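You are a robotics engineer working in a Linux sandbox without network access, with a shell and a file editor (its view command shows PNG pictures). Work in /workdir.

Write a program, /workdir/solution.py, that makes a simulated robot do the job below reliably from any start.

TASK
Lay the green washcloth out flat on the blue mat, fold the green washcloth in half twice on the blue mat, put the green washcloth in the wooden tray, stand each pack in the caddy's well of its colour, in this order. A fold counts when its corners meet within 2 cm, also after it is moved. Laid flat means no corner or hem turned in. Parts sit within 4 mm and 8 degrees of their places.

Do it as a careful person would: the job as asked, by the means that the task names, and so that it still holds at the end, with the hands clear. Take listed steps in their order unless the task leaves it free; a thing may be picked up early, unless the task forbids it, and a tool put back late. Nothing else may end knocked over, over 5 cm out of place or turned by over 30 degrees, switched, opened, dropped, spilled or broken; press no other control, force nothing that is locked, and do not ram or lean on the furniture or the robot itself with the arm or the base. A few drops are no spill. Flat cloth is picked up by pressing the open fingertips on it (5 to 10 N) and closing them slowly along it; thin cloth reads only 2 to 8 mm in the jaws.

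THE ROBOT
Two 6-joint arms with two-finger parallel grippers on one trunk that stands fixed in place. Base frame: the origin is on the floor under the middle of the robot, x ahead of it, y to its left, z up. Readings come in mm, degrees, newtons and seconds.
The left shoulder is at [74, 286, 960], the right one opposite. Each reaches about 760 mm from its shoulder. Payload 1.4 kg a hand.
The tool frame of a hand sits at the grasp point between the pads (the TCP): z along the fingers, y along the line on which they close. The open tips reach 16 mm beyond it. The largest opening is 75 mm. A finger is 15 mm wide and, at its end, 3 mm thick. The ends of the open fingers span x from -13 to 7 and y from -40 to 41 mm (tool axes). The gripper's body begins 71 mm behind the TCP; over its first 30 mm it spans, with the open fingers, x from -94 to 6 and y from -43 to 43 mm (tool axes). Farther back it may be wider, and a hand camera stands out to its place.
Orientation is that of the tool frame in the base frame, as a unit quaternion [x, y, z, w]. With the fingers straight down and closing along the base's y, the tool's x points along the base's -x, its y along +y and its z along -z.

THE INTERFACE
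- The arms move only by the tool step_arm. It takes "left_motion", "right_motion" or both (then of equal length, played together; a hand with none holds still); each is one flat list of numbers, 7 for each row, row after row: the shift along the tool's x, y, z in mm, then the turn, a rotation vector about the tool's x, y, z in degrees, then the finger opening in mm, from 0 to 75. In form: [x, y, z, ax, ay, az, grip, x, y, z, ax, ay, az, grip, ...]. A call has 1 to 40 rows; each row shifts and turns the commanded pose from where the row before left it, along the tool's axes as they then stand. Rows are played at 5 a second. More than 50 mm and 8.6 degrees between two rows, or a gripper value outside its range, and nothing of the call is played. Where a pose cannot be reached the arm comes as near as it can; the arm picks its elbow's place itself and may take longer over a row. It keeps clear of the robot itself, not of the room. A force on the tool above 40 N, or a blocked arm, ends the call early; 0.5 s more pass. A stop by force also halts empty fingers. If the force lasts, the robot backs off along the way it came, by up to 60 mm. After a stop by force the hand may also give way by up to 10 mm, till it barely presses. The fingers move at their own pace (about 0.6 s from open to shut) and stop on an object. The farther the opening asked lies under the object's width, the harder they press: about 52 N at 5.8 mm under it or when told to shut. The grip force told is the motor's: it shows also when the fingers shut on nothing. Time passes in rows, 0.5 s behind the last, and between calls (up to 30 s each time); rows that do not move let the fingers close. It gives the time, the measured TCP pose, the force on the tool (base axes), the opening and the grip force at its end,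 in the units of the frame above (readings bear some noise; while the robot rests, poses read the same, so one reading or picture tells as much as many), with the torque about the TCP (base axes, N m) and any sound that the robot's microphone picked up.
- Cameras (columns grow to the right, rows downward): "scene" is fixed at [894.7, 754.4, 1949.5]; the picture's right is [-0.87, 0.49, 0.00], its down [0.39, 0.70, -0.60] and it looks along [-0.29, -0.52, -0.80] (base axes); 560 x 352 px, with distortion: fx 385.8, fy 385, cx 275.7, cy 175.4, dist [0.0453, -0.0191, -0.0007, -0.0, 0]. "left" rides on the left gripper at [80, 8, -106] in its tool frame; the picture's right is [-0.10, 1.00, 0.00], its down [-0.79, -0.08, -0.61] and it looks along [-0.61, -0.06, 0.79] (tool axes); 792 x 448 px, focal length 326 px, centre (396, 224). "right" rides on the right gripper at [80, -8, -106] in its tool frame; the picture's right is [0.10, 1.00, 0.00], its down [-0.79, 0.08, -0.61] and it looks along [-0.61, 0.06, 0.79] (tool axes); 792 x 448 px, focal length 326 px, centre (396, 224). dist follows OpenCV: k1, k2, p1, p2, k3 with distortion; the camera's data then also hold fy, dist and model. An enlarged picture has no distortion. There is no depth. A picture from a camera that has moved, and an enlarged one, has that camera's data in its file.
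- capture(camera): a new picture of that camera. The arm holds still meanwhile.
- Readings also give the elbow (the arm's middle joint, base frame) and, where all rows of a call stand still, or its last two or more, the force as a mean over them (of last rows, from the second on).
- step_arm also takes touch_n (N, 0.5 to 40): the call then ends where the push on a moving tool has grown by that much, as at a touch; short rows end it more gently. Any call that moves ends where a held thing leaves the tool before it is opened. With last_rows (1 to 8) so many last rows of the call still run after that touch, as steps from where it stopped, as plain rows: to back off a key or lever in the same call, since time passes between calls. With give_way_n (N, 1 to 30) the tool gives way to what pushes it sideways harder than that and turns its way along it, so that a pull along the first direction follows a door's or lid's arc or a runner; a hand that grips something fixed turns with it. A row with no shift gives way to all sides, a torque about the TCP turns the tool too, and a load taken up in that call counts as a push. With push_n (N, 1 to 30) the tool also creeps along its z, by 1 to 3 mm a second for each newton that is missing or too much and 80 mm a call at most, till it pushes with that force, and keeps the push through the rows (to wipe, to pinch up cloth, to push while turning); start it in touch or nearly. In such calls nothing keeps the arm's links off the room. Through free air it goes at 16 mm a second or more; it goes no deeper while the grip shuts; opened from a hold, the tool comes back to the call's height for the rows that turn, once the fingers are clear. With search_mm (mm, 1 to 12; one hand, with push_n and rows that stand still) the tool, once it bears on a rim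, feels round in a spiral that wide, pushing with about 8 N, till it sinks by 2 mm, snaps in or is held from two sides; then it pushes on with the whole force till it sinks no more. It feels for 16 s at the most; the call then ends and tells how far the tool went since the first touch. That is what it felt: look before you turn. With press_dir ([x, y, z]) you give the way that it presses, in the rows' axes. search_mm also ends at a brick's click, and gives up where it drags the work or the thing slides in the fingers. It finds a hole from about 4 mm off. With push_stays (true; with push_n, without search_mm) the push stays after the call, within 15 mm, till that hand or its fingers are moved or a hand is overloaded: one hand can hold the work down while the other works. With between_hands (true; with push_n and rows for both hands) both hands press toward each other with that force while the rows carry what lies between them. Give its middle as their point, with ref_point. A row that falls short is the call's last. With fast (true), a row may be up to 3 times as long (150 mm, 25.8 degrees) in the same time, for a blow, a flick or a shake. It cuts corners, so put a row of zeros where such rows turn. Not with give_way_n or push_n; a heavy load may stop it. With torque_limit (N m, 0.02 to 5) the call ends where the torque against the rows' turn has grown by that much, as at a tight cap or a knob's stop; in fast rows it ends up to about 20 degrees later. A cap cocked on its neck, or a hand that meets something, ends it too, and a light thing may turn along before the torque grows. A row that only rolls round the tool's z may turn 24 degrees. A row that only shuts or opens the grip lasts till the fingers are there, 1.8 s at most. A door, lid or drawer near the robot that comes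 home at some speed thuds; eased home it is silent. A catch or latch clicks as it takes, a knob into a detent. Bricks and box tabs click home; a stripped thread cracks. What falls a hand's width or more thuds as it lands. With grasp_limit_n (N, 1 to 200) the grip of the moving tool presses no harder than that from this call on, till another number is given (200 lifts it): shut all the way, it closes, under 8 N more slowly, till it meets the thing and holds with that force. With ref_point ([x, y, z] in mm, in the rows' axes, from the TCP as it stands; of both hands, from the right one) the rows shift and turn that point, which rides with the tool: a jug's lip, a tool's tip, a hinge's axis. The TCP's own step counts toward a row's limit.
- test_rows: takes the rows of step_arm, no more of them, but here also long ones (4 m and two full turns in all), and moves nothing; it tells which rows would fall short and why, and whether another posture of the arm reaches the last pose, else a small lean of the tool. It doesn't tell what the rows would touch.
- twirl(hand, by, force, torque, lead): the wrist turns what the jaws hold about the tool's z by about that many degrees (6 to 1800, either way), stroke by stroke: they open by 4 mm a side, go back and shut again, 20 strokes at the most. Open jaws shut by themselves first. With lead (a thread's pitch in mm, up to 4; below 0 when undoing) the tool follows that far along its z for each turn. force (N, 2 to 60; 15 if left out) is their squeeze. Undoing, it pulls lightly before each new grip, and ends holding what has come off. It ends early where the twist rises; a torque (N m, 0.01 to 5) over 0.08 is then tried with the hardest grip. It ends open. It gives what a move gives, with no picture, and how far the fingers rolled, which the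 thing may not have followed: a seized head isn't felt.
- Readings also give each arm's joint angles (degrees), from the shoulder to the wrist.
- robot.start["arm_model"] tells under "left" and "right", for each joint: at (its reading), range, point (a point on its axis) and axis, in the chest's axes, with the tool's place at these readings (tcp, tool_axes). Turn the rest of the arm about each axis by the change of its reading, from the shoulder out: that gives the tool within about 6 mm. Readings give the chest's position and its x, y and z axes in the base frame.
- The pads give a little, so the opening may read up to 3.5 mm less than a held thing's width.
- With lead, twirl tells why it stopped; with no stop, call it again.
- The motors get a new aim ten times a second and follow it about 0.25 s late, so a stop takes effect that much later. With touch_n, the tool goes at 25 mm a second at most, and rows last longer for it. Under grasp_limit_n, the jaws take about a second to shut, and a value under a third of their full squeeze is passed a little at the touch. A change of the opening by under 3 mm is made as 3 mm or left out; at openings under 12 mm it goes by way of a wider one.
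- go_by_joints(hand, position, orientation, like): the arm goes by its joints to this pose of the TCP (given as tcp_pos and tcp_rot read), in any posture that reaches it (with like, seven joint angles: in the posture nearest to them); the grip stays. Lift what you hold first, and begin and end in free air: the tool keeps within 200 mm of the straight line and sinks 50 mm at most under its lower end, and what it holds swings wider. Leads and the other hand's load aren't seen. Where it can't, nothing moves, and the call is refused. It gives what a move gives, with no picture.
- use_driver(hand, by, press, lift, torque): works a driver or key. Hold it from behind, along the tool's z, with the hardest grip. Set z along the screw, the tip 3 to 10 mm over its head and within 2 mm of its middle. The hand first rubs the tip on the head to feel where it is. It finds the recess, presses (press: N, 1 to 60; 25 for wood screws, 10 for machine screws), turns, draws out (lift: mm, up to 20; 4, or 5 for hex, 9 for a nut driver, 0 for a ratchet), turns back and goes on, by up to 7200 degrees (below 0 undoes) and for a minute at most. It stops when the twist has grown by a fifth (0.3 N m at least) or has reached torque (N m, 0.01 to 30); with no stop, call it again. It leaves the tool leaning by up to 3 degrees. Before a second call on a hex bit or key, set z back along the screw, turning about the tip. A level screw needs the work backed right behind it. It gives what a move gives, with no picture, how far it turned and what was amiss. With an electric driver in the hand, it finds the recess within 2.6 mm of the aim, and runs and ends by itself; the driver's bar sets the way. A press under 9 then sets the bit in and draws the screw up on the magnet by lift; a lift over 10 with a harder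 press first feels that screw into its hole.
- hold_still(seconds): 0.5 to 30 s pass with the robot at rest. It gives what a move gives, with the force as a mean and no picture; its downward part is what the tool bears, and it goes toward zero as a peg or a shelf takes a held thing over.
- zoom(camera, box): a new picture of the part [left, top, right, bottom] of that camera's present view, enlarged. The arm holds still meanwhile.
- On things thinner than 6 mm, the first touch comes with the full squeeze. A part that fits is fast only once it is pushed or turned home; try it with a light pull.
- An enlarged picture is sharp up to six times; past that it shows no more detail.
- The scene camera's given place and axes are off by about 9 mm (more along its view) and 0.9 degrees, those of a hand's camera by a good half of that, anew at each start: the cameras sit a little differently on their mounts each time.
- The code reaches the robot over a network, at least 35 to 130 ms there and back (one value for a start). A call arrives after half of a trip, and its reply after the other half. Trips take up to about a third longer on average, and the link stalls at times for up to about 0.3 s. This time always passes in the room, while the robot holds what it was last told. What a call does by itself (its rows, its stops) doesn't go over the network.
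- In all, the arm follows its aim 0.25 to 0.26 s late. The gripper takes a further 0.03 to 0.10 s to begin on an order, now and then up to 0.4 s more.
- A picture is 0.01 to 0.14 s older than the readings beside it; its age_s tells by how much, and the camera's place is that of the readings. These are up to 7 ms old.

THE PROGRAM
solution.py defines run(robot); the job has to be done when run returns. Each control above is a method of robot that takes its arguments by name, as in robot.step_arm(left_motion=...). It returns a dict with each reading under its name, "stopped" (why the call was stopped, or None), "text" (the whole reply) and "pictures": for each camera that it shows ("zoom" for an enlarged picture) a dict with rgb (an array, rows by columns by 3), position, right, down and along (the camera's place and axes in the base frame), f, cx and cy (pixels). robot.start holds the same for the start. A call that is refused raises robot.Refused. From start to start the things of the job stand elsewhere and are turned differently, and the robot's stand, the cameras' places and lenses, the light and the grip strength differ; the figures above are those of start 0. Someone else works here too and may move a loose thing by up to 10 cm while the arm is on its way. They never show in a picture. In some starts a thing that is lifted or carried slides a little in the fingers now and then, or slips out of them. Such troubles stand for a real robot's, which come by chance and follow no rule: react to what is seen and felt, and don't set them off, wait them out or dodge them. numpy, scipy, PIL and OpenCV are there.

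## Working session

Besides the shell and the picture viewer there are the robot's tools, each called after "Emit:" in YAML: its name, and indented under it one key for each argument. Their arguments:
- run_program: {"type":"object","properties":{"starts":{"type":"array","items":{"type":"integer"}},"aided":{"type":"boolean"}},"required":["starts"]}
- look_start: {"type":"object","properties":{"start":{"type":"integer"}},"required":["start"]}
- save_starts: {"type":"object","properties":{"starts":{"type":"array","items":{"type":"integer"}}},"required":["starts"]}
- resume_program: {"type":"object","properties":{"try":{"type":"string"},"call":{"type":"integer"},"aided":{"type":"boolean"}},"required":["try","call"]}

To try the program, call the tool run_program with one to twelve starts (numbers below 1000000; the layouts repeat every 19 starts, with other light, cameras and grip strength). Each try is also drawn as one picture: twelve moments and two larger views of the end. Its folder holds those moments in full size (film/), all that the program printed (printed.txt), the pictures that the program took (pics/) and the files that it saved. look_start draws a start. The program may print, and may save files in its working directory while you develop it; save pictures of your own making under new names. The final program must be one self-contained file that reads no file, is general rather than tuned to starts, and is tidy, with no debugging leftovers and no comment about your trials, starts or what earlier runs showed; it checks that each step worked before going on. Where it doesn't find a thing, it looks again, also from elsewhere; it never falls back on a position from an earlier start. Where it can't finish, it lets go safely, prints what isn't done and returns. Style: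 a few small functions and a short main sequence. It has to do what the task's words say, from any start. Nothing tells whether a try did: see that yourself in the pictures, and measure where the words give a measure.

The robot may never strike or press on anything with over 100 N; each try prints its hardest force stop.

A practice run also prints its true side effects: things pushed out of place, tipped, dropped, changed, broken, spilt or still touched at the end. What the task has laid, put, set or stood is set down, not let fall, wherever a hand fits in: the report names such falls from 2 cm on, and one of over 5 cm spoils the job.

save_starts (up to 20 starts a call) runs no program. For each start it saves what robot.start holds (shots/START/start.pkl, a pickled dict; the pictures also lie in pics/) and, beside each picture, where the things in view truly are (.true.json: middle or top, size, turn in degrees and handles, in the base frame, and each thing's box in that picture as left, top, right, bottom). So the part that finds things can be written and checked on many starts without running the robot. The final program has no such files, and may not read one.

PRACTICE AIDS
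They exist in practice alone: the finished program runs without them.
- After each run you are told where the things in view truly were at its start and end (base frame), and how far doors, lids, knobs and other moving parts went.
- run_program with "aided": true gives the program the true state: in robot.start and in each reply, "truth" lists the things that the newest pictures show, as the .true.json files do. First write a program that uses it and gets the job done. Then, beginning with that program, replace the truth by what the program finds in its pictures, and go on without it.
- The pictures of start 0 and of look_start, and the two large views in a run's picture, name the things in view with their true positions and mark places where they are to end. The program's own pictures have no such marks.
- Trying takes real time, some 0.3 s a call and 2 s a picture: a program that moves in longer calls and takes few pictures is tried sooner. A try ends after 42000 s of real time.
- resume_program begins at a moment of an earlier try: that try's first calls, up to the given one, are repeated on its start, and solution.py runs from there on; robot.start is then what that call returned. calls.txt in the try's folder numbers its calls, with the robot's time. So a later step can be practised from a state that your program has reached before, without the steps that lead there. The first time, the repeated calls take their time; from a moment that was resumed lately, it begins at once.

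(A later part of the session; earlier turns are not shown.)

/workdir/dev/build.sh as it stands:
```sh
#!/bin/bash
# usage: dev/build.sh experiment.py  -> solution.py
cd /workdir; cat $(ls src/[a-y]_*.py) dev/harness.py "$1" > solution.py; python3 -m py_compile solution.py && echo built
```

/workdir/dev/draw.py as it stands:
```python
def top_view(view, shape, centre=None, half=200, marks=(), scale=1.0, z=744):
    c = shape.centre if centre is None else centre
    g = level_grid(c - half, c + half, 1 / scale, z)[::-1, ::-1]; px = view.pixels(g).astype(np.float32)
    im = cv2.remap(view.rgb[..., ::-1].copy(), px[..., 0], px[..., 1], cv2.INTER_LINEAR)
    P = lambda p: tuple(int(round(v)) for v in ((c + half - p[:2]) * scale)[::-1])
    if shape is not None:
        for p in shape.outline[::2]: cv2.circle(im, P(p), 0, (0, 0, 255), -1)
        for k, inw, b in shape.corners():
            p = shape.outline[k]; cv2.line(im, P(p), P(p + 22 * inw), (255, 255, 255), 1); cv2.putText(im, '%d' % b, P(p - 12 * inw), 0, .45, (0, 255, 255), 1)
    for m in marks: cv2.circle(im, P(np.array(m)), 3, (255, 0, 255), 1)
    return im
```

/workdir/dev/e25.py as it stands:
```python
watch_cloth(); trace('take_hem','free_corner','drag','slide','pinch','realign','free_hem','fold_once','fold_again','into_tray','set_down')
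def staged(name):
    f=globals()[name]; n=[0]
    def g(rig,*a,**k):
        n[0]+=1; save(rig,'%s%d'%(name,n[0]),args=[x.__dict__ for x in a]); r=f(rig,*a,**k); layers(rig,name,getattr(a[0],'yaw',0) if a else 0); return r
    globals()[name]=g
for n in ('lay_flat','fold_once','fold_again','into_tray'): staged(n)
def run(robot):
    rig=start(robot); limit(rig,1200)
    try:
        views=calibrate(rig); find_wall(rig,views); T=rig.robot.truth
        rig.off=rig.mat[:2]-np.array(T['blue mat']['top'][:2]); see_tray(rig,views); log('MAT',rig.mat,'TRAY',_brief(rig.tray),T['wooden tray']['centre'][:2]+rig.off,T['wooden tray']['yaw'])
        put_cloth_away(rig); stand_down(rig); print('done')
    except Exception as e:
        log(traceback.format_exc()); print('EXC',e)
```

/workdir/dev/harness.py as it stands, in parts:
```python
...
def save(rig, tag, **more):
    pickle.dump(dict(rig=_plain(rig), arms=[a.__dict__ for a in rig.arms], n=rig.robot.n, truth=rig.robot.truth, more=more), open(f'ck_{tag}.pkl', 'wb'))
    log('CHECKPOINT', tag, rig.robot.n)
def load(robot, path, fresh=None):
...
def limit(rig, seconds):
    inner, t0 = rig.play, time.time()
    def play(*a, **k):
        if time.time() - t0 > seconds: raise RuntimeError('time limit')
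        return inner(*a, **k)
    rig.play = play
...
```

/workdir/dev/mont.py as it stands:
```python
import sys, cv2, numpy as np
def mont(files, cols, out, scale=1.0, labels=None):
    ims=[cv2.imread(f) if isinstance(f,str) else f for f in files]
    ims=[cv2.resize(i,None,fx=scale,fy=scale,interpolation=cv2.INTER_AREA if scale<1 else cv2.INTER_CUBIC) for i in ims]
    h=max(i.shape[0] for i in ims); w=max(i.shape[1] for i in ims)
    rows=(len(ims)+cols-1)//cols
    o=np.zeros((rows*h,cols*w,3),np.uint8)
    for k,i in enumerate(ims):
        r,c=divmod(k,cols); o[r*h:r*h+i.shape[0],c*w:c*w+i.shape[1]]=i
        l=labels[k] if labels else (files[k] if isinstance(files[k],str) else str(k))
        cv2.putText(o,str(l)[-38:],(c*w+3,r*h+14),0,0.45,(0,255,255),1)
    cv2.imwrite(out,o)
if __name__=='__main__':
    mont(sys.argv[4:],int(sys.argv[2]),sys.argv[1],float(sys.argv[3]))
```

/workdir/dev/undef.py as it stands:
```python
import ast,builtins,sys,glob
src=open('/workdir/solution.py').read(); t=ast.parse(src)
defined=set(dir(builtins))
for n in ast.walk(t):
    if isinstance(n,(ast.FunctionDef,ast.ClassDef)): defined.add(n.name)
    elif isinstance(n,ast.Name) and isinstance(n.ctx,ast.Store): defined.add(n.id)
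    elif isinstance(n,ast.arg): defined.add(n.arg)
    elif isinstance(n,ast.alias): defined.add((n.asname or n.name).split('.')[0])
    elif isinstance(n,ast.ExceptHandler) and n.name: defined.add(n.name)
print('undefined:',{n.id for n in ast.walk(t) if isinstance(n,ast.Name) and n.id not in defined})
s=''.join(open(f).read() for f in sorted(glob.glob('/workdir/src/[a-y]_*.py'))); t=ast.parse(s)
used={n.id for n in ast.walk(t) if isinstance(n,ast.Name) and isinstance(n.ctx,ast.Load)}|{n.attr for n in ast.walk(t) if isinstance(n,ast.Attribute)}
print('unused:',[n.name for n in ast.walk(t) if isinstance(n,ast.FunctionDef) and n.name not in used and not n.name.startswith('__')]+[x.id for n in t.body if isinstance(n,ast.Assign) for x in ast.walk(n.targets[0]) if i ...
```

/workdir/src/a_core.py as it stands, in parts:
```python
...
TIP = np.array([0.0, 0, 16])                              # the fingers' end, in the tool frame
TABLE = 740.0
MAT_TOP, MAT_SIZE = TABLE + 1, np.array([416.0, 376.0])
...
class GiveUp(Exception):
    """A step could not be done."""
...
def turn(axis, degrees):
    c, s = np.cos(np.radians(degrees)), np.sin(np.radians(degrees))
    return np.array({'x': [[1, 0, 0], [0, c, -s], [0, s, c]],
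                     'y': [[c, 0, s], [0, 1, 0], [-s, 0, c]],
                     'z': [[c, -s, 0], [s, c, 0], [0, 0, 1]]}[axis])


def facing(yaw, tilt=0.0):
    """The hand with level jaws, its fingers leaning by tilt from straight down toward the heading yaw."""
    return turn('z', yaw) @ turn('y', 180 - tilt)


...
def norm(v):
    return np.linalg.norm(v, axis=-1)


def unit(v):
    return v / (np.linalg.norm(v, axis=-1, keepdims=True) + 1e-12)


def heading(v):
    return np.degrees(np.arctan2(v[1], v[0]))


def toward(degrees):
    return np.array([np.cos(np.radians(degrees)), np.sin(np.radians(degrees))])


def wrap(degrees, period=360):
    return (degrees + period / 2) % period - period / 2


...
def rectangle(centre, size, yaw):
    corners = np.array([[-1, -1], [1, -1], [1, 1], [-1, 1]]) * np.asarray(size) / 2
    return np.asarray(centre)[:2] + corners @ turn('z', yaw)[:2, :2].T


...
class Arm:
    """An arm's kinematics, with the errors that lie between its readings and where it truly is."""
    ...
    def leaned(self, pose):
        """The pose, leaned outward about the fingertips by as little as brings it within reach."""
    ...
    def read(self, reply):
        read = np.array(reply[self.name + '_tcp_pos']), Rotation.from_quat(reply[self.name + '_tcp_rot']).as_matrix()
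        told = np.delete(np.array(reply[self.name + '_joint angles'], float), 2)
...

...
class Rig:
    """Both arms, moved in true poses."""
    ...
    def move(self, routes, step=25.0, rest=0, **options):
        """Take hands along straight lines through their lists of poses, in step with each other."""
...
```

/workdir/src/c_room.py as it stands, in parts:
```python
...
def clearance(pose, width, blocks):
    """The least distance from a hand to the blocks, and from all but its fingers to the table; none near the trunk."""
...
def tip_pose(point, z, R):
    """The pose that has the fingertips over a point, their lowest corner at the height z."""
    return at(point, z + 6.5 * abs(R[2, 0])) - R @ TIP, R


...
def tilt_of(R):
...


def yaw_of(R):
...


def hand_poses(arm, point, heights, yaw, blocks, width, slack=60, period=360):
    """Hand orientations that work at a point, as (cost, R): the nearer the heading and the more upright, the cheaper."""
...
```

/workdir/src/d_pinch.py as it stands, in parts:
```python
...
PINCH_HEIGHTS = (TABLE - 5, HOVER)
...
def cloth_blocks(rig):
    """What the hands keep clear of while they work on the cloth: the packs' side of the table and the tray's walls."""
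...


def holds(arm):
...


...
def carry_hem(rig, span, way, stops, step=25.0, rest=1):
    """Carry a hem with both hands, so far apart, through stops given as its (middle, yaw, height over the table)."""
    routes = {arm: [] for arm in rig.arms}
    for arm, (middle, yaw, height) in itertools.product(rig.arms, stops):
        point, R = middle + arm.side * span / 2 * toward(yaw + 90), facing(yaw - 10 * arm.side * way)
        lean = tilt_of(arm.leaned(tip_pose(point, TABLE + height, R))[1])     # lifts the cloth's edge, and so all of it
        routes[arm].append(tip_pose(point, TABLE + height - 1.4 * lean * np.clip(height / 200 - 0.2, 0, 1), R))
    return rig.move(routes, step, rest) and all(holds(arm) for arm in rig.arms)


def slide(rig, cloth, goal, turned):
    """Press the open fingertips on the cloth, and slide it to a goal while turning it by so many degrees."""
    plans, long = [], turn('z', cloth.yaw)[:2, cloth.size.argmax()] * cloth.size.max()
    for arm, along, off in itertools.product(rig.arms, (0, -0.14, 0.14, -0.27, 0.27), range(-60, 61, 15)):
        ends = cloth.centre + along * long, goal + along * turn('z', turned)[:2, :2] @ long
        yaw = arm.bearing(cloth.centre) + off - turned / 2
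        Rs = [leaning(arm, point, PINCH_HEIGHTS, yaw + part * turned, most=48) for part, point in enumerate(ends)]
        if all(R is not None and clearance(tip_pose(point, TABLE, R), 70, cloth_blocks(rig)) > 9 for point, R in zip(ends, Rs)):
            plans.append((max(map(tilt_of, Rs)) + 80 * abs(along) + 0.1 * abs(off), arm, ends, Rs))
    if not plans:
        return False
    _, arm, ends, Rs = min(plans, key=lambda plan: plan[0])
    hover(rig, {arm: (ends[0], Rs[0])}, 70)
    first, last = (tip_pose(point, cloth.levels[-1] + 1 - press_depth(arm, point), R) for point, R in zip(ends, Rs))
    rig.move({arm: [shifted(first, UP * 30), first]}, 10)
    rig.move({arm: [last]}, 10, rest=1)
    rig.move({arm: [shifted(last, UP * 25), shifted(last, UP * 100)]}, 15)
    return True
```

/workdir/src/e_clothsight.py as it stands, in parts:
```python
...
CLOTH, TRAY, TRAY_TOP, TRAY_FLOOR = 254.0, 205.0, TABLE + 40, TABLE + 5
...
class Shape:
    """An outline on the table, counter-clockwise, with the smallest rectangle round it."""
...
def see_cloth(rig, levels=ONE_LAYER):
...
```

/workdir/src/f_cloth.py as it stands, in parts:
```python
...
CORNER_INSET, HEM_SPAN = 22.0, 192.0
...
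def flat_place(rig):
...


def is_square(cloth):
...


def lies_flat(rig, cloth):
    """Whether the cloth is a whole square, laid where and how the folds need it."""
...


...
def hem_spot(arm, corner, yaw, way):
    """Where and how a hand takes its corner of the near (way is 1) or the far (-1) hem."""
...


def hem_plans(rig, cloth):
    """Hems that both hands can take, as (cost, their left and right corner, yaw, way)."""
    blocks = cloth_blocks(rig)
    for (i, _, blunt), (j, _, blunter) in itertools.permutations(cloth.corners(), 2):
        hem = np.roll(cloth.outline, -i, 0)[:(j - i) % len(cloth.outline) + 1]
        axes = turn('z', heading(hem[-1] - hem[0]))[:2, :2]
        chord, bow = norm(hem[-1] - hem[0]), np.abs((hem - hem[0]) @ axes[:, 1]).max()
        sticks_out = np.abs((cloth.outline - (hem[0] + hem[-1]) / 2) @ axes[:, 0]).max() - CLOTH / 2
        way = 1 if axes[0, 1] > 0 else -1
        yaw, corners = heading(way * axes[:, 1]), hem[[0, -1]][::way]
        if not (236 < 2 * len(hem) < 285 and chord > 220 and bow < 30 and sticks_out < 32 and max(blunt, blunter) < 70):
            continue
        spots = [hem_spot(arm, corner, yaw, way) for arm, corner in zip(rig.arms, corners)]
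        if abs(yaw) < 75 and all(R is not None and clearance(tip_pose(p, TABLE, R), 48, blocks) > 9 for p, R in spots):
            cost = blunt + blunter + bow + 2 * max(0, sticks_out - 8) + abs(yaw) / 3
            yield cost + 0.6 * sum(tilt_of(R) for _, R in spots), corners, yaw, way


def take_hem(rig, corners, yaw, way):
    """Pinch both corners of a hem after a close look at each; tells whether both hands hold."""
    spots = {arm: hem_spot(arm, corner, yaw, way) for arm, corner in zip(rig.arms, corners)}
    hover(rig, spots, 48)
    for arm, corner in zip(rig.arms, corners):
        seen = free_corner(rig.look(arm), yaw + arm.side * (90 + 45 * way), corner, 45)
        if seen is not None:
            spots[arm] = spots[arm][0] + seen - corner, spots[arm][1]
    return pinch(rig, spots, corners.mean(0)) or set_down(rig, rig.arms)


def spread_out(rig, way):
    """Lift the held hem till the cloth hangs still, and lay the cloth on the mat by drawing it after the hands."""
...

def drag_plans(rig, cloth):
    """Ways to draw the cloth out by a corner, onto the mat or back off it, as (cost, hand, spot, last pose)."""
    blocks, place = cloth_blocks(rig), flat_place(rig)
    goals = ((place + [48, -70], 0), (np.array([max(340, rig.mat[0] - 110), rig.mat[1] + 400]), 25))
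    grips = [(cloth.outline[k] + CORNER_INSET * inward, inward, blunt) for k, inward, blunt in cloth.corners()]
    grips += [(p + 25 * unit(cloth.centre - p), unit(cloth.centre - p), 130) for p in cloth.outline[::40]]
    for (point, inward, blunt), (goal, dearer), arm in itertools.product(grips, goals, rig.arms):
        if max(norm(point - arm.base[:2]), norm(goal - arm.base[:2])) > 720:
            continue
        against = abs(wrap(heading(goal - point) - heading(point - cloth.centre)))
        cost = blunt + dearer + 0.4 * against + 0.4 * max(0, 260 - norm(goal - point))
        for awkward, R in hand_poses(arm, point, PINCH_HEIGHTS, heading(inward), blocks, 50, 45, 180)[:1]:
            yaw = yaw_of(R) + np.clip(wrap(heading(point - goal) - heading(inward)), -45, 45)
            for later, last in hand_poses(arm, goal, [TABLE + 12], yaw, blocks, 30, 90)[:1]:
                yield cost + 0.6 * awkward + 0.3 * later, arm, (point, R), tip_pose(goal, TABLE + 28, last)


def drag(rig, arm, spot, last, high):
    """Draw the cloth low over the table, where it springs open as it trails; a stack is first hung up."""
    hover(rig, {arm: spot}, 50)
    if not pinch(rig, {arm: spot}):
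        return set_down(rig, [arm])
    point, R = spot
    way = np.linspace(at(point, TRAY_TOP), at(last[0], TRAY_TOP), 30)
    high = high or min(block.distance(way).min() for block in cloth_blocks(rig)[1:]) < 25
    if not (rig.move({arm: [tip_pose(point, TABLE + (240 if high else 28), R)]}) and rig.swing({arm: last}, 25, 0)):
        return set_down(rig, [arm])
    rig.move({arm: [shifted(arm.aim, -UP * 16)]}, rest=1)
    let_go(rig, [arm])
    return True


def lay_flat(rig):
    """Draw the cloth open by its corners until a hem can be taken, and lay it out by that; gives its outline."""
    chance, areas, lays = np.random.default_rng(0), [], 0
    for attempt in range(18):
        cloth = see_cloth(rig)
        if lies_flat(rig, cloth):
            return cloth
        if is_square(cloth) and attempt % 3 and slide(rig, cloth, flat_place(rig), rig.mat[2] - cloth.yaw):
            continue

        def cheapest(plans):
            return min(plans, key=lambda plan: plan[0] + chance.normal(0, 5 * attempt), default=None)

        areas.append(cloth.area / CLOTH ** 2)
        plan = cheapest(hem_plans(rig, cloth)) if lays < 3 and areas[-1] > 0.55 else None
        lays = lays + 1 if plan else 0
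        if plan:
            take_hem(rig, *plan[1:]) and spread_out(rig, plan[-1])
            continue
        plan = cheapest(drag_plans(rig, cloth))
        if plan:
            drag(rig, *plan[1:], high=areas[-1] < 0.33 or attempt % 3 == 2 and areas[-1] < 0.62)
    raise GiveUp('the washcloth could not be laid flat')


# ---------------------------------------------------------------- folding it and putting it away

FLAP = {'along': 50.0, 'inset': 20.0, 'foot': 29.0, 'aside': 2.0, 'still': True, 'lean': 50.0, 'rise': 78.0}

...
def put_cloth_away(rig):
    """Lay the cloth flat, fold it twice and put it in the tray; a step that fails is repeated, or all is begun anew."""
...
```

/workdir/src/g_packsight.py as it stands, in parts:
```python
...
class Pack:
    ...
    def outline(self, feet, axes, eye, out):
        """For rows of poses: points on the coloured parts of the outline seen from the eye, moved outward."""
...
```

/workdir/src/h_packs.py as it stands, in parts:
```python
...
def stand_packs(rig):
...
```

```bash
cd /workdir && python3 - <<'E'
import re
s=open('src/f_cloth.py').read()
a=s.index('def hem_plans'); b=s.index('def take_hem')
s=s[:a]+'''def hem_effort(rig, corners, way):
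    """How awkward it is for the hands to take the hem between a left and a right corner; infinite if they cannot."""
    yaw = heading(corners[0] - corners[1]) - 90
    effort = abs(yaw) / 3
    if abs(yaw) > 62 or corners[:, 0].min() < rig.mat[0] - MAT_SIZE[0] / 2 - 30:
        return np.inf
    for arm, corner in zip(rig.arms, corners):
        point, R = hem_spot(arm, corner, yaw, way)
        if R is None or clearance(tip_pose(point, TABLE, R), 48, cloth_blocks(rig)) < 9:
            return np.inf
        effort += 0.6 * tilt_of(R)
    return effort


def hem_plans(rig, cloth):
    """Hems that lie open along the outline, as (cost, their left and right corner, yaw, way)."""
    for (i, _, blunt), (j, _, blunter) in itertools.permutations(cloth.corners(), 2):
        hem = np.roll(cloth.outline, -i, 0)[:(j - i) % len(cloth.outline) + 1]
        axes = turn('z', heading(hem[-1] - hem[0]))[:2, :2]
        chord, bow = norm(hem[-1] - hem[0]), np.abs((hem - hem[0]) @ axes[:, 1]).max()
        sticks_out = np.abs((cloth.outline - (hem[0] + hem[-1]) / 2) @ axes[:, 0]).max() - CLOTH / 2
        way = 1 if axes[0, 1] > 0 else -1
        if 236 < 2 * len(hem) < 285 and chord > 220 and bow < 30 and sticks_out < 32 and max(blunt, blunter) < 70:
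            corners, doubt = hem[[0, -1]][::way], blunt + blunter + bow + 2 * max(0, sticks_out - 8)
            yield doubt + hem_effort(rig, corners, way), corners, heading(way * axes[:, 1]), way


'''+s[b:]
a=s.index('def drag_plans'); b=s.index('def drag(')
s=s[:a]+'''def prospect(rig, centre, goal):
    """The effort of taking a near hem once the cloth has been drawn to a goal, where it trails as a square, more or less."""
    efforts = []
    for shift, turned in (([0, 0], 0), ([-22, 0], 9), ([22, 0], -9), ([0, -22], -9), ([0, 22], 9)):
        axis = heading(goal - centre) + turned
        square = rectangle(goal + shift - 150 * toward(axis), (CLOTH, CLOTH), axis + 45)
        efforts.append(min([100] + [hem_effort(rig, square[[k - 1, k]], 1) for k in range(4)]))
    return np.mean(efforts)


def drag_plans(rig, cloth):
    """Ways to draw the cloth out by a corner, onto the mat or back off it, as (cost, hand, spot, last pose)."""
    blocks = cloth_blocks(rig)
    goals = [rig.mat[:2] + offset for offset in itertools.product(range(-150, 181, 30), range(-120, 91, 30))]
    goals = [(goal, prospect(rig, cloth.centre, goal)) for goal in goals if 280 < goal[0] < 640]
    goals = sorted(goals, key=lambda goal: goal[1])[:14] + [(np.array([max(340, rig.mat[0] - 110), rig.mat[1] + 400]), 90)]
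    grips = [(cloth.outline[k] + CORNER_INSET * inward, inward, blunt) for k, inward, blunt in cloth.corners()]
    grips += [(p + 25 * unit(cloth.centre - p), unit(cloth.centre - p), 130) for p in cloth.outline[::40]]
    for (point, inward, blunt), arm in itertools.product(grips, rig.arms):
        for awkward, R in hand_poses(arm, point, PINCH_HEIGHTS, heading(inward), blocks, 50, 45, 180)[:1]:
            for goal, dearer in goals:
                against = abs(wrap(heading(goal - point) - heading(point - cloth.centre)))
                cost = blunt + dearer + 0.3 * against + max(0, against - 80) + 0.4 * max(0, 260 - norm(goal - point))
                yaw = yaw_of(R) + np.clip(wrap(heading(cloth.centre - goal) - heading(inward)), -45, 45)
                for later, last in hand_poses(arm, goal, [TABLE + 12], yaw, blocks, 30, 90)[:1]:
                    yield cost + 0.6 * awkward + 0.3 * later, arm, (point, R), tip_pose(goal, TABLE + 28, last)


'''+s[b:]
open('src/f_cloth.py','w').write(s)
E
cat > dev/o_drag.py <<'E'
exec(open('/workdir/dev/lib.py').read())
import time
def layout(s):
    T={}
    for f in glob.glob(f'/workdir/shots/{s}/pics/*.true.json'):
        d=json.load(open(f)); d=d if isinstance(d,list) else d.get('things',d)
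        for t in d: T[t['name']]=t
    rig=Rig.__new__(Rig); rig.left,rig.right=rig.arms=Arm('left'),Arm('right'); rig.mat=np.r_[T['blue mat']['top'][:2],0.]
    tr=T.get('wooden tray') or T.get('towel basket'); rig.tray=Shape(rectangle((tr.get('top') or tr['centre'])[:2],(205,205),tr['yaw'])[[0,1,2,3,0]],(743,),[])
    return rig,T
class Fake:
    def __init__(s,c):
        C=np.array(c['own_corners'])[:,:2]; s.centre=np.array(c['centre'][:2]); s.outline=C[[2,3]]
    def corners(s): return [(k,unit(s.centre-s.outline[k]),25) for k in (0,1)]
if __name__=='__main__':
  for s in range(19):
    rig,T=layout(s); c=Fake(T['green washcloth']); t=time.time()
    P=sorted(drag_plans(rig,c),key=lambda p:p[0]); cost,arm,(p,R),last=P[0]; goal=(last[0]+last[1]@TIP)[:2]
    axis=heading(goal-c.centre); sq=rectangle(goal-150*toward(axis),(254,254),axis+45); e=[hem_effort(rig,sq[[k-1,k]],1) for k in range(4)]; k=int(np.argmin(e)); h=sq[[k-1,k]]
    print(s,rig.mat[:2],'cost %.0f'%cost,arm.name[0],p.round(),'->',goal.round(),'tilt %.0f'%tilt_of(last[1]),'pros %.0f'%prospect(rig,c.centre,goal),'hem',h.round().tolist(),'yaw %.0f eff %.0f'%(heading(h[0]-h[1])-90,e[k]),'%.1fs'%(time.time()-t))
E
python3 dev/o_drag.py
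```

```text
0 [ 578. -100.] cost 58 l [520. 144.] -> [ 608. -100.] tilt 51 pros 14 hem [[516.0, 217.0], [394.0, -6.0]] yaw -29 eff 10 4.2s
1 [428. -50.] cost 75 r [248. 171.] -> [548. -80.] tilt 0 pros 4 hem [[371.0, 198.0], [316.0, -50.0]] yaw -12 eff 4 3.6s
2 [528.   0.] cost 48 l [432. 260.] -> [558. -30.] tilt 30 pros 9 hem [[449.0, 281.0], [339.0, 52.0]] yaw -26 eff 9 2.4s
3 [528.  50.] cost 66 l [454. 315.] -> [558. -40.] tilt 33 pros 15 hem [[484.0, 281.0], [349.0, 66.0]] yaw -32 eff 11 2.8s
4 [428.   0.] cost 66 l [242. 267.] -> [518.  30.] tilt 3 pros 5 hem [[351.0, 314.0], [287.0, 68.0]] yaw -15 eff 5 3.0s
5 [428.   0.] cost 47 l [350. 255.] -> [518.  30.] tilt 12 pros 6 hem [[365.0, 322.0], [289.0, 79.0]] yaw -17 eff 6 3.1s
6 [528.   0.] cost 52 l [498. 292.] -> [558.   0.] tilt 27 pros 15 hem [[459.0, 314.0], [342.0, 89.0]] yaw -27 eff 9 2.2s
7 [528.   0.] cost 52 l [475. 255.] -> [ 528. -120.] tilt 42 pros 15 hem [[487.0, 207.0], [331.0, 6.0]] yaw -38 eff 13 2.4s
8 [528.   0.] cost 81 r [362. 241.] -> [ 558. -120.] tilt 0 pros 12 hem [[475.0, 199.0], [346.0, -20.0]] yaw -30 eff 10 3.7s
9 [ 578. -150.] cost 78 r [420.  89.] -> [608. -90.] tilt 51 pros 9 hem [[480.0, 214.0], [384.0, -22.0]] yaw -22 eff 7 4.1s
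10 [ 478. -100.] cost 47 l [385. 179.] -> [508. -70.] tilt 24 pros 9 hem [[399.0, 241.0], [289.0, 12.0]] yaw -26 eff 9 3.4s
11 [ 378. -100.] cost 48 l [269. 143.] -> [ 528. -100.] tilt 30 pros 3 hem [[332.0, 165.0], [294.0, -86.0]] yaw -9 eff 3 2.5s
12 [478. -50.] cost 36 l [434. 234.] -> [568.  10.] tilt 27 pros 5 hem [[395.0, 290.0], [336.0, 43.0]] yaw -13 eff 4 2.3s
13 [428.   0.] cost 52 l [317. 255.] -> [518.  90.] tilt 6 pros 5 hem [[324.0, 357.0], [285.0, 106.0]] yaw -9 eff 3 3.1s
14 [528.   0.] cost 70 r [392. 251.] -> [ 528. -120.] tilt 0 pros 14 hem [[482.0, 206.0], [329.0, 4.0]] yaw -37 eff 12 3.9s
15 [428. -50.] cost 45 l [350. 206.] -> [518. -20.] tilt 18 pros 6 hem [[361.0, 270.0], [289.0, 26.0]] yaw -17 eff 6 3.1s
16 [478.   0.] cost 45 l [396. 252.] -> [538. -30.] tilt 24 pros 8 hem [[412.0, 275.0], [315.0, 40.0]] yaw -23 eff 8 3.3s
17 [ 528. -100.] cost 69 r [357. 164.] -> [ 558. -100.] tilt 21 pros 9 hem [[457.0, 214.0], [341.0, -12.0]] yaw -27 eff 9 3.6s
18 [ 428. -100.] cost 42 l [372. 151.] -> [548. -40.] tilt 27 pros 3 hem [[358.0, 230.0], [315.0, -21.0]] yaw -10 eff 3 3.7s
```

```bash
cd /workdir && python3 - <<'E'
s=open('src/f_cloth.py').read()
a=s.index('def prospect'); b=s.index('def drag_plans')
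s=s[:a]+'''def prospect(rig, centre, goal):
    """The effort of taking a near hem once the cloth has been drawn to a goal, where it trails as a square, more or less."""
    efforts = []
    for shift, turned in (([0, 0], 0), ([-20, 0], 7), ([20, 0], -7), ([0, -20], -7), ([0, 20], 7)):
        axis = heading(goal - centre) + turned
        square = rectangle(goal + shift - 150 * toward(axis), (CLOTH, CLOTH), axis + 45)
        best, second = sorted(min(100, hem_effort(rig, square[[k - 1, k]], 1)) for k in range(4))[:2]
        rim = np.linspace(square, np.roll(square, 1, 0), 5)
        efforts.append(0.7 * best + 0.3 * second + 0.5 * max(0, 0.6 * TRAY - norm(rim - rig.tray.centre).min()))
    return np.mean(efforts)


'''+s[b:]
s=s.replace("0.4 * max(0, 260 - norm(goal - point))","0.4 * max(0, 320 - norm(goal - point))").replace("key=lambda goal: goal[1])[:14]","key=lambda goal: goal[1])[:24]")
s=s.replace("yield cost + 0.6 * awkward + 0.3 * later, arm,","later += 3 * max(0, tilt_of(last) - 36)\n                    yield cost + 0.6 * awkward + 0.3 * later, arm,")
open('src/f_cloth.py','w').write(s)
s=open('dev/o_drag.py').read().replace("e[k]),'%.1fs'","e[k]),np.sort(e)[1].round(),'len %.0f'%norm(goal-p),'%.1fs'"); open('dev/o_drag.py','w').write(s)
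E
python3 dev/o_drag.py | sed 's/\.0//g'
```

```text
0 [ 578. -100.] cost 105 l [520. 144.] -> [ 578. -160.] tilt 51 pros 42 hem [[522, 165], [376, -43]] yaw -35 eff 15 inf len 309 5.4s
1 [428. -50.] cost 97 r [248. 171.] -> [ 518. -170.] tilt 0 pros 35 hem [[384, 131], [293, -106]] yaw -21 eff 7 inf len 435 5.1s
2 [528.   0.] cost 76 l [432. 260.] -> [558. -60.] tilt 36 pros 36 hem [[456, 253], [341, 27]] yaw -27 eff 9 inf len 344 3.3s
3 [528.  50.] cost 85 l [454. 315.] -> [528. -40.] tilt 18 pros 39 hem [[474, 285], [326, 79]] yaw -36 eff 12 inf len 363 3.8s
4 [428.   0.] cost 99 l [242. 267.] -> [548. -30.] tilt 24 pros 34 hem [[384, 256], [318, 10]] yaw -15 eff 5 inf len 426 4.4s
5 [428.   0.] cost 77 l [350. 255.] -> [518. -90.] tilt 30 pros 36 hem [[400, 218], [297, -14]] yaw -24 eff 8 inf len 384 4.4s
6 [528.   0.] cost 90 l [498. 292.] -> [558. -30.] tilt 33 pros 51 hem [[466, 286], [344, 64]] yaw -29 eff 10 inf len 328 3.3s
7 [528.   0.] cost 76 l [475. 255.] -> [528. -90.] tilt 36 pros 39 hem [[484, 237], [330, 35]] yaw -37 eff 12 inf len 349 3.5s
8 [528.   0.] cost 95 r [362. 241.] -> [ 528. -120.] tilt 0 pros 38 hem [[465, 204], [323, -7]] yaw -34 eff 11 inf len 397 5.3s
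9 [ 578. -150.] cost 96 r [420.  89.] -> [ 578. -270.] tilt 0 pros 45 hem [[516, 54], [373, -157]] yaw -34 eff 20 inf len 392 5.4s
10 [ 478. -100.] cost 68 l [385. 179.] -> [ 508. -130.] tilt 36 pros 28 hem [[413, 186], [293, -38]] yaw -28 eff 9 21 len 333 4.8s
11 [ 378. -100.] cost 77 r [269. 143.] -> [ 528. -220.] tilt 0 pros 34 hem [[370, 69], [298, -175]] yaw -16 eff 5 inf len 446 3.5s
12 [478. -50.] cost 63 l [434. 234.] -> [508. -80.] tilt 27 pros 27 hem [[408, 234], [291, 8]] yaw -27 eff 9 inf len 323 3.4s
13 [428.   0.] cost 81 l [317. 255.] -> [ 518. -120.] tilt 36 pros 35 hem [[394, 185], [295, -48]] yaw -23 eff 8 inf len 425 4.1s
14 [528.   0.] cost 91 l [392. 251.] -> [528. -30.] tilt 15 pros 31 hem [[472, 295], [326, 87]] yaw -35 eff 12 inf len 312 5.3s
15 [428. -50.] cost 78 l [350. 206.] -> [ 518. -140.] tilt 39 pros 35 hem [[397, 167], [296, -67]] yaw -23 eff 8 inf len 384 4.3s
16 [478.   0.] cost 71 l [396. 252.] -> [508. -60.] tilt 24 pros 36 hem [[410, 255], [292, 30]] yaw -28 eff 9 inf len 331 4.2s
17 [ 528. -100.] cost 87 r [357. 164.] -> [ 558. -100.] tilt 21 pros 28 hem [[457, 214], [341, -12]] yaw -27 eff 9 inf len 332 5.1s
18 [ 428. -100.] cost 74 r [372. 151.] -> [ 518. -220.] tilt 0 pros 36 hem [[405, 90], [298, -141]] yaw -25 eff 8 inf len 399 5.4s
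```

```bash
cd /workdir && python3 - <<'E'
s=open('src/f_cloth.py').read()
s=s.replace('''        best, second = sorted(min(100, hem_effort(rig, square[[k - 1, k]], 1)) for k in range(4))[:2]
        rim = np.linspace(square, np.roll(square, 1, 0), 5)
        efforts.append(0.7 * best + 0.3 * second + 0.5 * max(0, 0.6 * TRAY - norm(rim - rig.tray.centre).min()))
''','''        to_tray = norm(np.linspace(square, np.roll(square, 1, 0), 5) - rig.tray.centre).min()
        effort = min(hem_effort(rig, square[[k - 1, k]], 1) for k in range(4))
        efforts.append(min(effort, 100) + 0.5 * max(0, 0.6 * TRAY - to_tray))
''')
a=s.index('def lay_flat'); b=s.index('# ---------------------------------------------------------------- folding')
s=s[:a]+'''def lay_flat(rig):
    """Draw the cloth open by its corners until a hem can be taken, and lay it out by that; gives its outline."""
    chance, ways = np.random.default_rng(0), []

    def cheapest(plans):
        return min((plan for plan in plans if plan[0] < np.inf), default=None,
                   key=lambda plan: plan[0] + chance.normal(0, 4 * attempt))

    for attempt in range(18):
        cloth = see_cloth(rig)
        share = cloth.area / CLOTH ** 2
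        if lies_flat(rig, cloth):
            return cloth
        if is_square(cloth) and attempt % 3 and slide(rig, cloth, flat_place(rig), rig.mat[2] - cloth.yaw):
            continue
        hems = hem_plans(rig, cloth) if len(ways) < 3 and share > 0.55 else ()
        plan = cheapest((cost + 80 * (ways[-1:] == [way]), corners, yaw, way) for cost, corners, yaw, way in hems)
        ways = ways + [plan[-1]] if plan else []
        if plan:
            take_hem(rig, *plan[1:]) and spread_out(rig, plan[-1])
            continue
        plan = cheapest(drag_plans(rig, cloth))
        if plan:
            drag(rig, *plan[1:], high=share < 0.33 or attempt % 3 == 2 and share < 0.62)
    raise GiveUp('the washcloth could not be laid flat')


'''+s[b:]
s=s.replace("'foot': 29.0","'foot': 32.0")
open('src/f_cloth.py','w').write(s)
s=open('src/d_pinch.py').read()
old=s[s.index("    routes = {arm: [] for arm in rig.arms}\n    for arm, (middle"):s.index("def slide")]
new='''    routes = {arm: [] for arm in rig.arms}
    try:
        for arm, (middle, yaw, height) in itertools.product(rig.arms, stops):
            point, R = middle + arm.side * span / 2 * toward(yaw + 90), facing(yaw - 10 * arm.side * way)
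            lean = tilt_of(arm.leaned(tip_pose(point, TABLE + height, R))[1])     # lifts the cloth's edge, and so all of it
            routes[arm].append(tip_pose(point, TABLE + height - 1.4 * lean * np.clip(height / 200 - 0.2, 0, 1), R))
        return rig.move(routes, step, rest) and all(holds(arm) for arm in rig.arms)
    except GiveUp:
        return False


'''
s=s.replace(old,new); open('src/d_pinch.py','w').write(s)
s=open('dev/e25.py').read().replace("limit(rig,1200)","limit(rig,2400)").replace("put_cloth_away(rig); stand_down","put_cloth_away(rig); save(rig,'packs'); stand_packs(rig); stand_down")
s=s.replace("'set_down')","'set_down','watch_caddy')")
open('dev/e27.py','w').write(s)
E
python3 dev/o_drag.py | sed 's/\.0//g' | cut -c1-120; ls runs/040_start0 | grep -v png | tr '\n' ' '; cat dev/sum.sh; cat src/h_packs.py
```

```text
0 [ 578. -100.] cost 80 l [520. 144.] -> [ 578. -160.] tilt 51 pros 17 hem [[522, 165], [376, -43]] yaw -35 eff 15 inf l
1 [428. -50.] cost 69 r [248. 171.] -> [ 578. -170.] tilt 0 pros 5 hem [[413, 115], [347, -130]] yaw -15 eff 5 inf len 4
2 [528.   0.] cost 48 l [432. 260.] -> [558. -60.] tilt 36 pros 9 hem [[456, 253], [341, 27]] yaw -27 eff 9 inf len 344 
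3 [528.  50.] cost 59 l [454. 315.] -> [528. -40.] tilt 18 pros 12 hem [[474, 285], [326, 79]] yaw -36 eff 12 inf len 36
4 [428.   0.] cost 70 l [242. 267.] -> [548. -30.] tilt 24 pros 6 hem [[384, 256], [318, 10]] yaw -15 eff 5 inf len 426 
5 [428.   0.] cost 49 l [350. 255.] -> [518. -90.] tilt 30 pros 8 hem [[400, 218], [297, -14]] yaw -24 eff 8 inf len 384
6 [528.   0.] cost 68 l [498. 292.] -> [558. -30.] tilt 33 pros 29 hem [[466, 286], [344, 64]] yaw -29 eff 10 inf len 32
7 [528.   0.] cost 49 l [475. 255.] -> [528. -90.] tilt 36 pros 13 hem [[484, 237], [330, 35]] yaw -37 eff 12 inf len 34
8 [528.   0.] cost 68 r [362. 241.] -> [ 528. -120.] tilt 0 pros 11 hem [[465, 204], [323, -7]] yaw -34 eff 11 inf len 3
9 [ 578. -150.] cost 72 r [420.  89.] -> [ 578. -270.] tilt 0 pros 21 hem [[516, 54], [373, -157]] yaw -34 eff 20 inf le
10 [ 478. -100.] cost 51 l [385. 179.] -> [ 508. -130.] tilt 36 pros 11 hem [[413, 186], [293, -38]] yaw -28 eff 9 21 le
11 [ 378. -100.] cost 48 r [269. 143.] -> [ 528. -190.] tilt 0 pros 5 hem [[361, 94], [297, -151]] yaw -15 eff 5 inf len
12 [478. -50.] cost 43 l [434. 234.] -> [538. -80.] tilt 33 pros 8 hem [[416, 226], [316, -7]] yaw -23 eff 8 inf len 331
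13 [428.   0.] cost 54 l [317. 255.] -> [ 518. -120.] tilt 36 pros 8 hem [[394, 185], [295, -48]] yaw -23 eff 8 inf len 
14 [528.   0.] cost 69 r [392. 251.] -> [528. -90.] tilt 0 pros 13 hem [[479, 236], [328, 32]] yaw -36 eff 12 inf len 36
15 [428. -50.] cost 50 l [350. 206.] -> [ 518. -140.] tilt 39 pros 8 hem [[397, 167], [296, -67]] yaw -23 eff 8 inf len 
16 [478.   0.] cost 44 l [396. 252.] -> [508. -60.] tilt 24 pros 9 hem [[410, 255], [292, 30]] yaw -28 eff 9 inf len 331
17 [ 528. -100.] cost 65 r [357. 164.] -> [ 558. -160.] tilt 0 pros 11 hem [[470, 158], [345, -63]] yaw -30 eff 10 inf l
18 [ 428. -100.] cost 47 r [372. 151.] -> [ 518. -160.] tilt 0 pros 7 hem [[391, 144], [294, -91]] yaw -22 eff 7 inf len
calls.txt ck_fold_again1.pkl ck_fold_again2.pkl ck_fold_once1.pkl ck_into_tray1.pkl ck_lay_flat1.pkl film log.txt pics printed.txt solution.py #!/bin/bash
# short story of runs: dev/sum.sh runs/037*
for r in "$@"; do echo "== $r $(grep '^  #' $r/log.txt | tail -1 | awk '{print $1,$2}')"; grep -v "^  #\|^TRUE\|^CHECK\|^realign.*\]$\|^free_hem\|^free_corner\|^pinch.*True\|^MAT\|^    lay_flat\|^fold_.*True\|^into_tray.*True\|^Traceback\|^  File\|^    [^fi]\|^    if\|^$" $r/log.txt | sed -e 's/ views / v/; s/\[\[.*\]\] //; s/(S([^)]*))//' | cut -c1-${W:-130}; grep -h "stopped in\|short" $r/log.txt | grep -v "step_arm 13 .*held thing" | sed -e "s/ l:.*w[0-9][0-9.]* / /; s/ r:.*w[0-9][0-9.]* / /" | cut -c1-150; done
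# ---------------------------------------------------------------- standing the packs in their wells

PACK_GRIP = 36.0        # newtons
PACKS_TOP = WELL_FLOOR + 110


def update_wells(packs, seen):
    """The wells keep their pattern: move it as a whole to where most of them were seen, and add the new ones."""
    pairs = [(pack.well, well) for pack, well in zip(packs, seen) if pack.well is not None and well is not None]
    if len(pairs) >= 3:
        old, new = (np.array(side) @ [1, 1j] for side in zip(*pairs))
        turns = [((new[j] - new[i]) / (old[j] - old[i]), i) for i, j in itertools.permutations(range(len(old)), 2)]
        agree = max((np.abs((old - old[i]) * spin / abs(spin) + new[i] - new) < 5 for spin, i in turns), key=np.sum)
        old, new = old[agree], new[agree]
        spin = np.exp(1j * np.angle(np.vdot(old - old.mean(), new - new.mean())))
        for pack in packs:
            if pack.well is not None and agree.sum() >= 3:
                moved = (pack.well @ [1, 1j] - old.mean()) * spin + new.mean()
                pack.well = np.array([moved.real, moved.imag])
    for pack, well in zip(packs, seen):
        pack.well = well if pack.well is None else pack.well


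def take_stock(rig, packs):
    """Look over the table's right side, from more places while a pack or a well is missing."""
    views = []
    for count, offset in enumerate(((-130, -340), (60, -350), (-170, -230), (-60, -60), (-180, -450), (200, -380), (150, -80))):
        views += survey(rig, rig.right, at(rig.mat[:2] + offset, CADDY_TOP), 2, 440)
        if count == 0 or not views:
            continue
        find_wall(rig, views)
        low, high = np.array([rig.mat[0] - 240, rig.wall.centre[1] + 1000]), rig.mat[:2] + [420, 170]
        update_wells(packs, [find_well(views, pack, low, high)[0] for pack in packs])
        for pack in packs:
            foot, axis, match = find_pack(views, pack, low, high)
            if match > 0.22 and axis[2] < 1:
                middle = foot + axis * pack.height / 2
                close = survey(rig, rig.right, middle, 3, 370)
                if len(close) > 1:
                    foot, axis, match = find_pack(close, pack, middle[:2] - 110, middle[:2] + 110)
            pack.foot, pack.axis = (foot, axis) if match > 0.22 else (None, None)
        if all(pack.foot is not None and pack.well is not None for pack in packs):
            return


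def obstacles(rig, packs, but, caddy_top=CADDY_TOP):
    wells = np.array([pack.well for pack in packs if pack.well is not None])
    along = np.linalg.svd(wells - wells.mean(0))[2][0]
    caddy = Block(wells.mean(0), caddy_top, (204, 152), heading(along))
    return [rig.wall, caddy] + [block for pack in packs if pack is not but for block in pack.blocks()]


def pose_cost(arm, pose, width, blocks):
    """How awkward and how tight it is to come down to a pose; infinite where the hand does not fit."""
    if not arm.reaches(pose, 4) or not arm.reaches(shifted(pose, UP * 35), 2):
        return np.inf
    room = clearance(pose, width, blocks)
    roll = abs(wrap(yaw_of(pose[1]) - arm.bearing(pose[0])))
    stretched = not arm.reaches(shifted(pose, at(toward(arm.bearing(pose[0])) * 20, 45)), 2)
    return np.inf if room < 2 else max(0, 17 - room) ** 2 / 2 + roll / 8 + 30 * stretched


def best_heading(arm, point, tilt, width, blocks):
    poses = [(point, facing(arm.bearing(point) + off, tilt)) for off in range(-105, 106, 15)]
    return min(((pose_cost(arm, pose, width, blocks), pose) for pose in poses), key=lambda item: item[0])


def plan_into_well(rig, packs, pack):
    """The cheapest way to take a standing pack to its well, as (cost, opening, grasp, release)."""
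    arm, plans = rig.right, []
    around, at_well = obstacles(rig, packs, pack), obstacles(rig, packs, pack, CADDY_TOP - 14)
    for tilt, height in itertools.product(range(0, 57, 7), {max(48, pack.shoulder - 8), max(48, pack.shoulder + 4)}):
        extra = tilt / 4 + (height > pack.shoulder) * 6
        if plans and min(plan[0] for plan in plans) < extra:
            continue
        second, release = best_heading(arm, at(pack.well, WELL_FLOOR + height), tilt, 2 * pack.radius + 9, at_well)
        for spare, dearer in ((18, 0), (10, 12)) if second < np.inf else ():
            first, grasp = best_heading(arm, pack.foot + UP * height, tilt, 2 * pack.radius + spare, around)
            plans.append((first + second + extra + dearer, 2 * pack.radius + spare, grasp, release))
    return min(plans, key=lambda plan: plan[0], default=(np.inf,))


def plan_off_its_side(rig, packs, pack):
    """The cheapest way to stand a fallen pack on the mat, or else to lay it there where it can be taken better."""
    arm, blocks, plans = rig.right, obstacles(rig, packs, pack), []
    spots = [np.array([x, y]) for x in np.arange(rig.mat[0] - 140, 500, 40) for y in rig.mat[1] + np.array([-70, 0, 70])]
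    spot = max(spots, key=lambda p: min(130, *(b.distance(at(p, TABLE)) for b in blocks)) - abs(norm(p - arm.base[:2]) - 410))
    width, rise = 2 * pack.radius + 16, np.degrees(np.arcsin(pack.axis[2]))
    for part, flip, tilt in itertools.product((0.6, 0.8, 0.35), (1, -1), range(-48, 49, 8)):
        point = pack.foot + pack.axis * part * pack.height + UP * max(0, 21 - pack.radius)
        grasp = point, facing(heading(flip * pack.axis), tilt)
        first = pose_cost(arm, grasp, width, blocks) + 100 * abs(part - 0.6)
        if first < np.inf:
            height = (point - pack.foot) @ pack.axis
            cost, release = best_heading(arm, at(spot, MAT_TOP + height), tilt + (90 - rise) * flip, width, blocks)
            plans.append((first + cost + 2 * max(0, abs(tilt + (90 - rise) * flip) - 40), width, grasp, release))
            for side in (-90, 90):
                release = at(spot, MAT_TOP + max(21, pack.radius)), facing(arm.bearing(spot) + side, tilt - rise * flip)
                plans.append((first + pose_cost(arm, release, width, blocks) + 300 + abs(tilt), width, grasp, release))
    return min(plans, key=lambda plan: plan[0], default=(np.inf,))


def next_move(rig, packs):
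    """The pack to move next and its plan: far and right wells come first, and packs that are hemmed in last."""
    waiting = [pack for pack in packs if pack.foot is not None and pack.well is not None and not pack.seated]
    options = []
    for rank, pack in enumerate(sorted(waiting, key=lambda pack: pack.well @ [-3, 1])):
        plan = (plan_into_well if pack.stands else plan_off_its_side)(rig, packs, pack)
        options.append((plan[0] + 25 * rank, pack, plan))
        if options[-1][0] < 25 * (rank + 1):
            break
    cost, pack, plan = min(options, key=lambda option: option[0], default=(np.inf, None, None))
    return (pack, *plan[1:]) if cost < np.inf else None


def lifted(arm, pose, z):
    return arm.leaned(shifted(pose, UP * max(0, z - pose[0][2])))


def grasp_pack(rig, pack, width, grasp):
    """Take a pack after another look at it; gives its foot and axis in the tool's frame, or None."""
    arm, middle = rig.right, pack.foot + pack.axis * pack.height / 2
    arm.grip = width
    above = lifted(arm, grasp, PACKS_TOP + 50)
    back = pose_to_see(arm, middle, yaw_of(grasp[1]), PACKS_TOP + 55, np.clip(tilt_of(grasp[1]) - 20, 0, 20), 20)
    rig.swing({arm: back if back and clearance(back, width, [rig.wall]) > 15 else above})
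    for first in (True, False):
        views = [rig.look(arm)]
        foot, axis, match = fit_standing(views, pack, pack.foot) if pack.stands else fit_lying(views, pack, pack.foot, pack.axis)
        if first and (match < 0.25 or norm(foot - pack.foot) > 13):
            return None
        if match > 0.3 and norm(foot - pack.foot) < (13 if first else 7):
            grasp, pack.foot, pack.axis = shifted(grasp, foot - pack.foot), foot, axis
        if first:
            if not (rig.swing({arm: lifted(arm, grasp, PACKS_TOP + 40)}, rest=0)
                    and rig.move({arm: [lifted(arm, grasp, grasp[0][2] + 35), grasp]}, 10, rest=2)):
                rig.move({arm: [lifted(arm, arm.aim, PACKS_TOP + 50)]}, 15)
                return None
        elif norm(arm.pose[0] - grasp[0]) > 2.5:
            rig.move({arm: [grasp]}, rest=2)
            rig.settle([arm], 1.5, 2)
    rig.set_grip([arm], 0, rows=4, grasp_limit_n=PACK_GRIP)
    p, R = arm.pose
    return ((pack.foot - p) @ R * [1, 0, 1], unit(pack.axis @ R * [1, 0, 1])) if carries(arm, pack) else None


def carries(arm, pack):
    return 2 * pack.cap - 4 < arm.width < 2 * pack.radius + 3


def upright_at(foot, hold, R):
    """The pose near the orientation R in which the held pack stands upright with its foot at a point."""
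    R = rotmat(np.degrees(np.cross(R @ hold[1], UP))) @ R
    return foot - R @ hold[0], R


def wells_shift(view, packs, pack):
    """By how much the rings around a pack's well lie off where they were thought to be."""
    known = [other for other in packs if other.well is not None]

    def score(x):
        parts = [np.array(ring_match([view], other, other.well + x)) * np.exp(-(norm(other.well - pack.well) / 60) ** 2)
                 for other in known]
        total, count = sum(parts)
        return total / (count + 6)

    tries = level_grid((-21, -21), (22, 22), 3.0, 0)[..., :2].reshape(-1, 2)
    shift, match = climb(score, tries[(score(tries) - norm(tries) / 600).argmax()], (1.2, 1.2))
    return shift if match > 0.1 else None


def watch_caddy(rig, packs):
    """Bring the left hand's camera to where it sees the wells from the mat's side."""
    arm, wells = rig.left, np.array([pack.well for pack in packs if pack.well is not None])
    middle, options = at(wells.mean(0), CADDY_TOP + 30), []
    for yaw, distance, tilt in itertools.product(range(-90, -44, 8), range(400, 700, 40), range(5, 50, 8)):
        R = facing(yaw, tilt)
        pose = middle - facing(yaw, tilt + 22)[:, 2] * distance - R @ arm.mount[0], R
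        if pose[0][1] > wells[:, 1].max() + 230 and pose[0][2] > 860 and arm.reaches(pose, 5):
            options.append((yaw + distance / 12 + abs(tilt - 25) / 2, pose))
    arm.grip = 0.0
    if options and arm.pose[0][1] > wells[:, 1].max() + 480:
        rig.swing({arm: min(options, key=lambda option: option[0])[1]})


def sight_held(rig, packs, pack, hold):
    """Look at the held pack and at the rings with both cameras; gives how the pack sits in the fingers."""
    p, R = rig.right.pose
    foot, axis = p + R @ hold[0], R @ hold[1]
    around = box_points((-45, 45), (-45, 45), (-8, foot[2] + pack.height + 12 - CADDY_TOP), 200) + at(pack.well, CADDY_TOP)
    views = [rig.look(rig.right), close_look(rig, rig.left, around)]
    shift = wells_shift(views[0], packs, pack)
    for other in packs:
        if shift is not None and other.well is not None:
            other.well = other.well + shift
    shift = wells_shift(views[1], packs, pack)
    if shift is None:
        return hold
    views[1].place = views[1].place - at(shift, 0)
    fingers = np.split(hand_points((p, R), rig.right.width)[0], 2)
    views[1].free &= ~covered_by(views[1], fingers, int(3 * views[1].focal[0] / norm(p - views[1].place)))
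    foot, seen_axis, match = fit_free(views, pack, foot, axis)
    return ((foot - p) @ R, seen_axis @ R if norm(seen_axis - axis) > 0.08 else hold[1]) if match > 0.2 else hold


def into_well(rig, packs, pack, hold, R):
    """Bring the held pack's foot over its ring by sight and lower it; tells whether it went in."""
    arm = rig.right

    def lower(z, step, off=(0, 0)):
        rig.move({arm: [upright_at(at(pack.well + off, z), hold, R)]}, step, rest=2)
        return arm.pose[0] + arm.pose[1] @ hold[0]

    lower(CADDY_TOP + 24, 12)
    rig.settle([arm], 2.0, 2)
    hold = sight_held(rig, packs, pack, hold)
    for off in ((0, 0), (0, 0), (1.5, 0), (-1.5, 0), (0, 1.5), (0, -1.5), (3, 0), (-3, 0)):
        for _ in range(3):
            lower(CADDY_TOP + 6, 6, off)
            rig.settle([arm], 1.0, 2)
            if not carries(arm, pack):
                return False
            hold = sight_held(rig, packs, pack, hold)
            if norm((arm.pose[0] + arm.pose[1] @ hold[0] - at(pack.well + off, CADDY_TOP + 6)) * [1, 1, 0.3]) < 1.6:
                break
        if lower(CADDY_TOP - 6, 3, off)[2] < CADDY_TOP - 3.2 and lower(CADDY_TOP - 14, 3, off)[2] < CADDY_TOP - 9:
            lower(WELL_FLOOR, 4, off)
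            pack.foot, pack.axis = at(pack.well, WELL_FLOOR), UP
            return True
        lower(CADDY_TOP + 12, 6)
    return False


def carry_pack(rig, pack, hold, goal):
    """Lift the held pack over the others and bring it above a pose; tells whether it is still held."""
    arm, high = rig.right, PACKS_TOP + 18 + norm(hold[0])
    rig.move({arm: [lifted(arm, shifted(arm.aim, UP), high)]}, 18)
    if carries(arm, pack):
        rig.swing({arm: lifted(arm, goal, high)}, 30, rest=0)
    return carries(arm, pack)


def move_pack(rig, packs, pack, width, grasp, release):
    """Carry out one plan; tells whether the pack now stands in its well."""
    arm, stood, done = rig.right, pack.stands, False
    hold = grasp_pack(rig, pack, width, grasp)
    if hold is not None:
        if carry_pack(rig, pack, hold, release) and stood:
            watch_caddy(rig, packs)
            done = into_well(rig, packs, pack, hold, release[1])
            release = shifted(grasp, UP * (TABLE - pack.foot[2] if not done else 0))
        if not done and carries(arm, pack) and carry_pack(rig, pack, hold, release):
            rig.move({arm: [lifted(arm, release, release[0][2] + 15), shifted(release, -UP)]}, 10, rest=2)
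        width = 2 * pack.radius + 9
    if hold is not None or arm.grip == 0:
        rig.set_grip([arm], width, rows=3, grasp_limit_n=200)
        rig.move({arm: [lifted(arm, arm.aim, arm.aim[0][2] + 25), lifted(arm, shifted(arm.aim, UP * 26), PACKS_TOP + 50)]}, 15)
    return done


def stand_packs(rig):
    packs = all_packs()
    for _ in range(16):
        rig.swing({rig.left: parked(rig.left)})
        take_stock(rig, packs)
        if all(pack.well is not None and pack.seated for pack in packs):
            return
        move, watching = next_move(rig, packs), False
        while move:
            clear_of_left = move[0].stands and move[0].foot[1] < rig.mat[1] - 130
            if watching and not clear_of_left:
                rig.swing({rig.left: parked(rig.left)})
            watching = move_pack(rig, packs, *move)
            move = next_move(rig, packs) if watching else None
    raise GiveUp('not in their wells: ' + ', '.join(p.name for p in packs if p.well is None or not p.seated))
```

```bash
cd /workdir && dev/build.sh dev/e27.py && python3 dev/undef.py
```

```text
built
undefined: set()
unused: ['hands_apart', 'votes']
```

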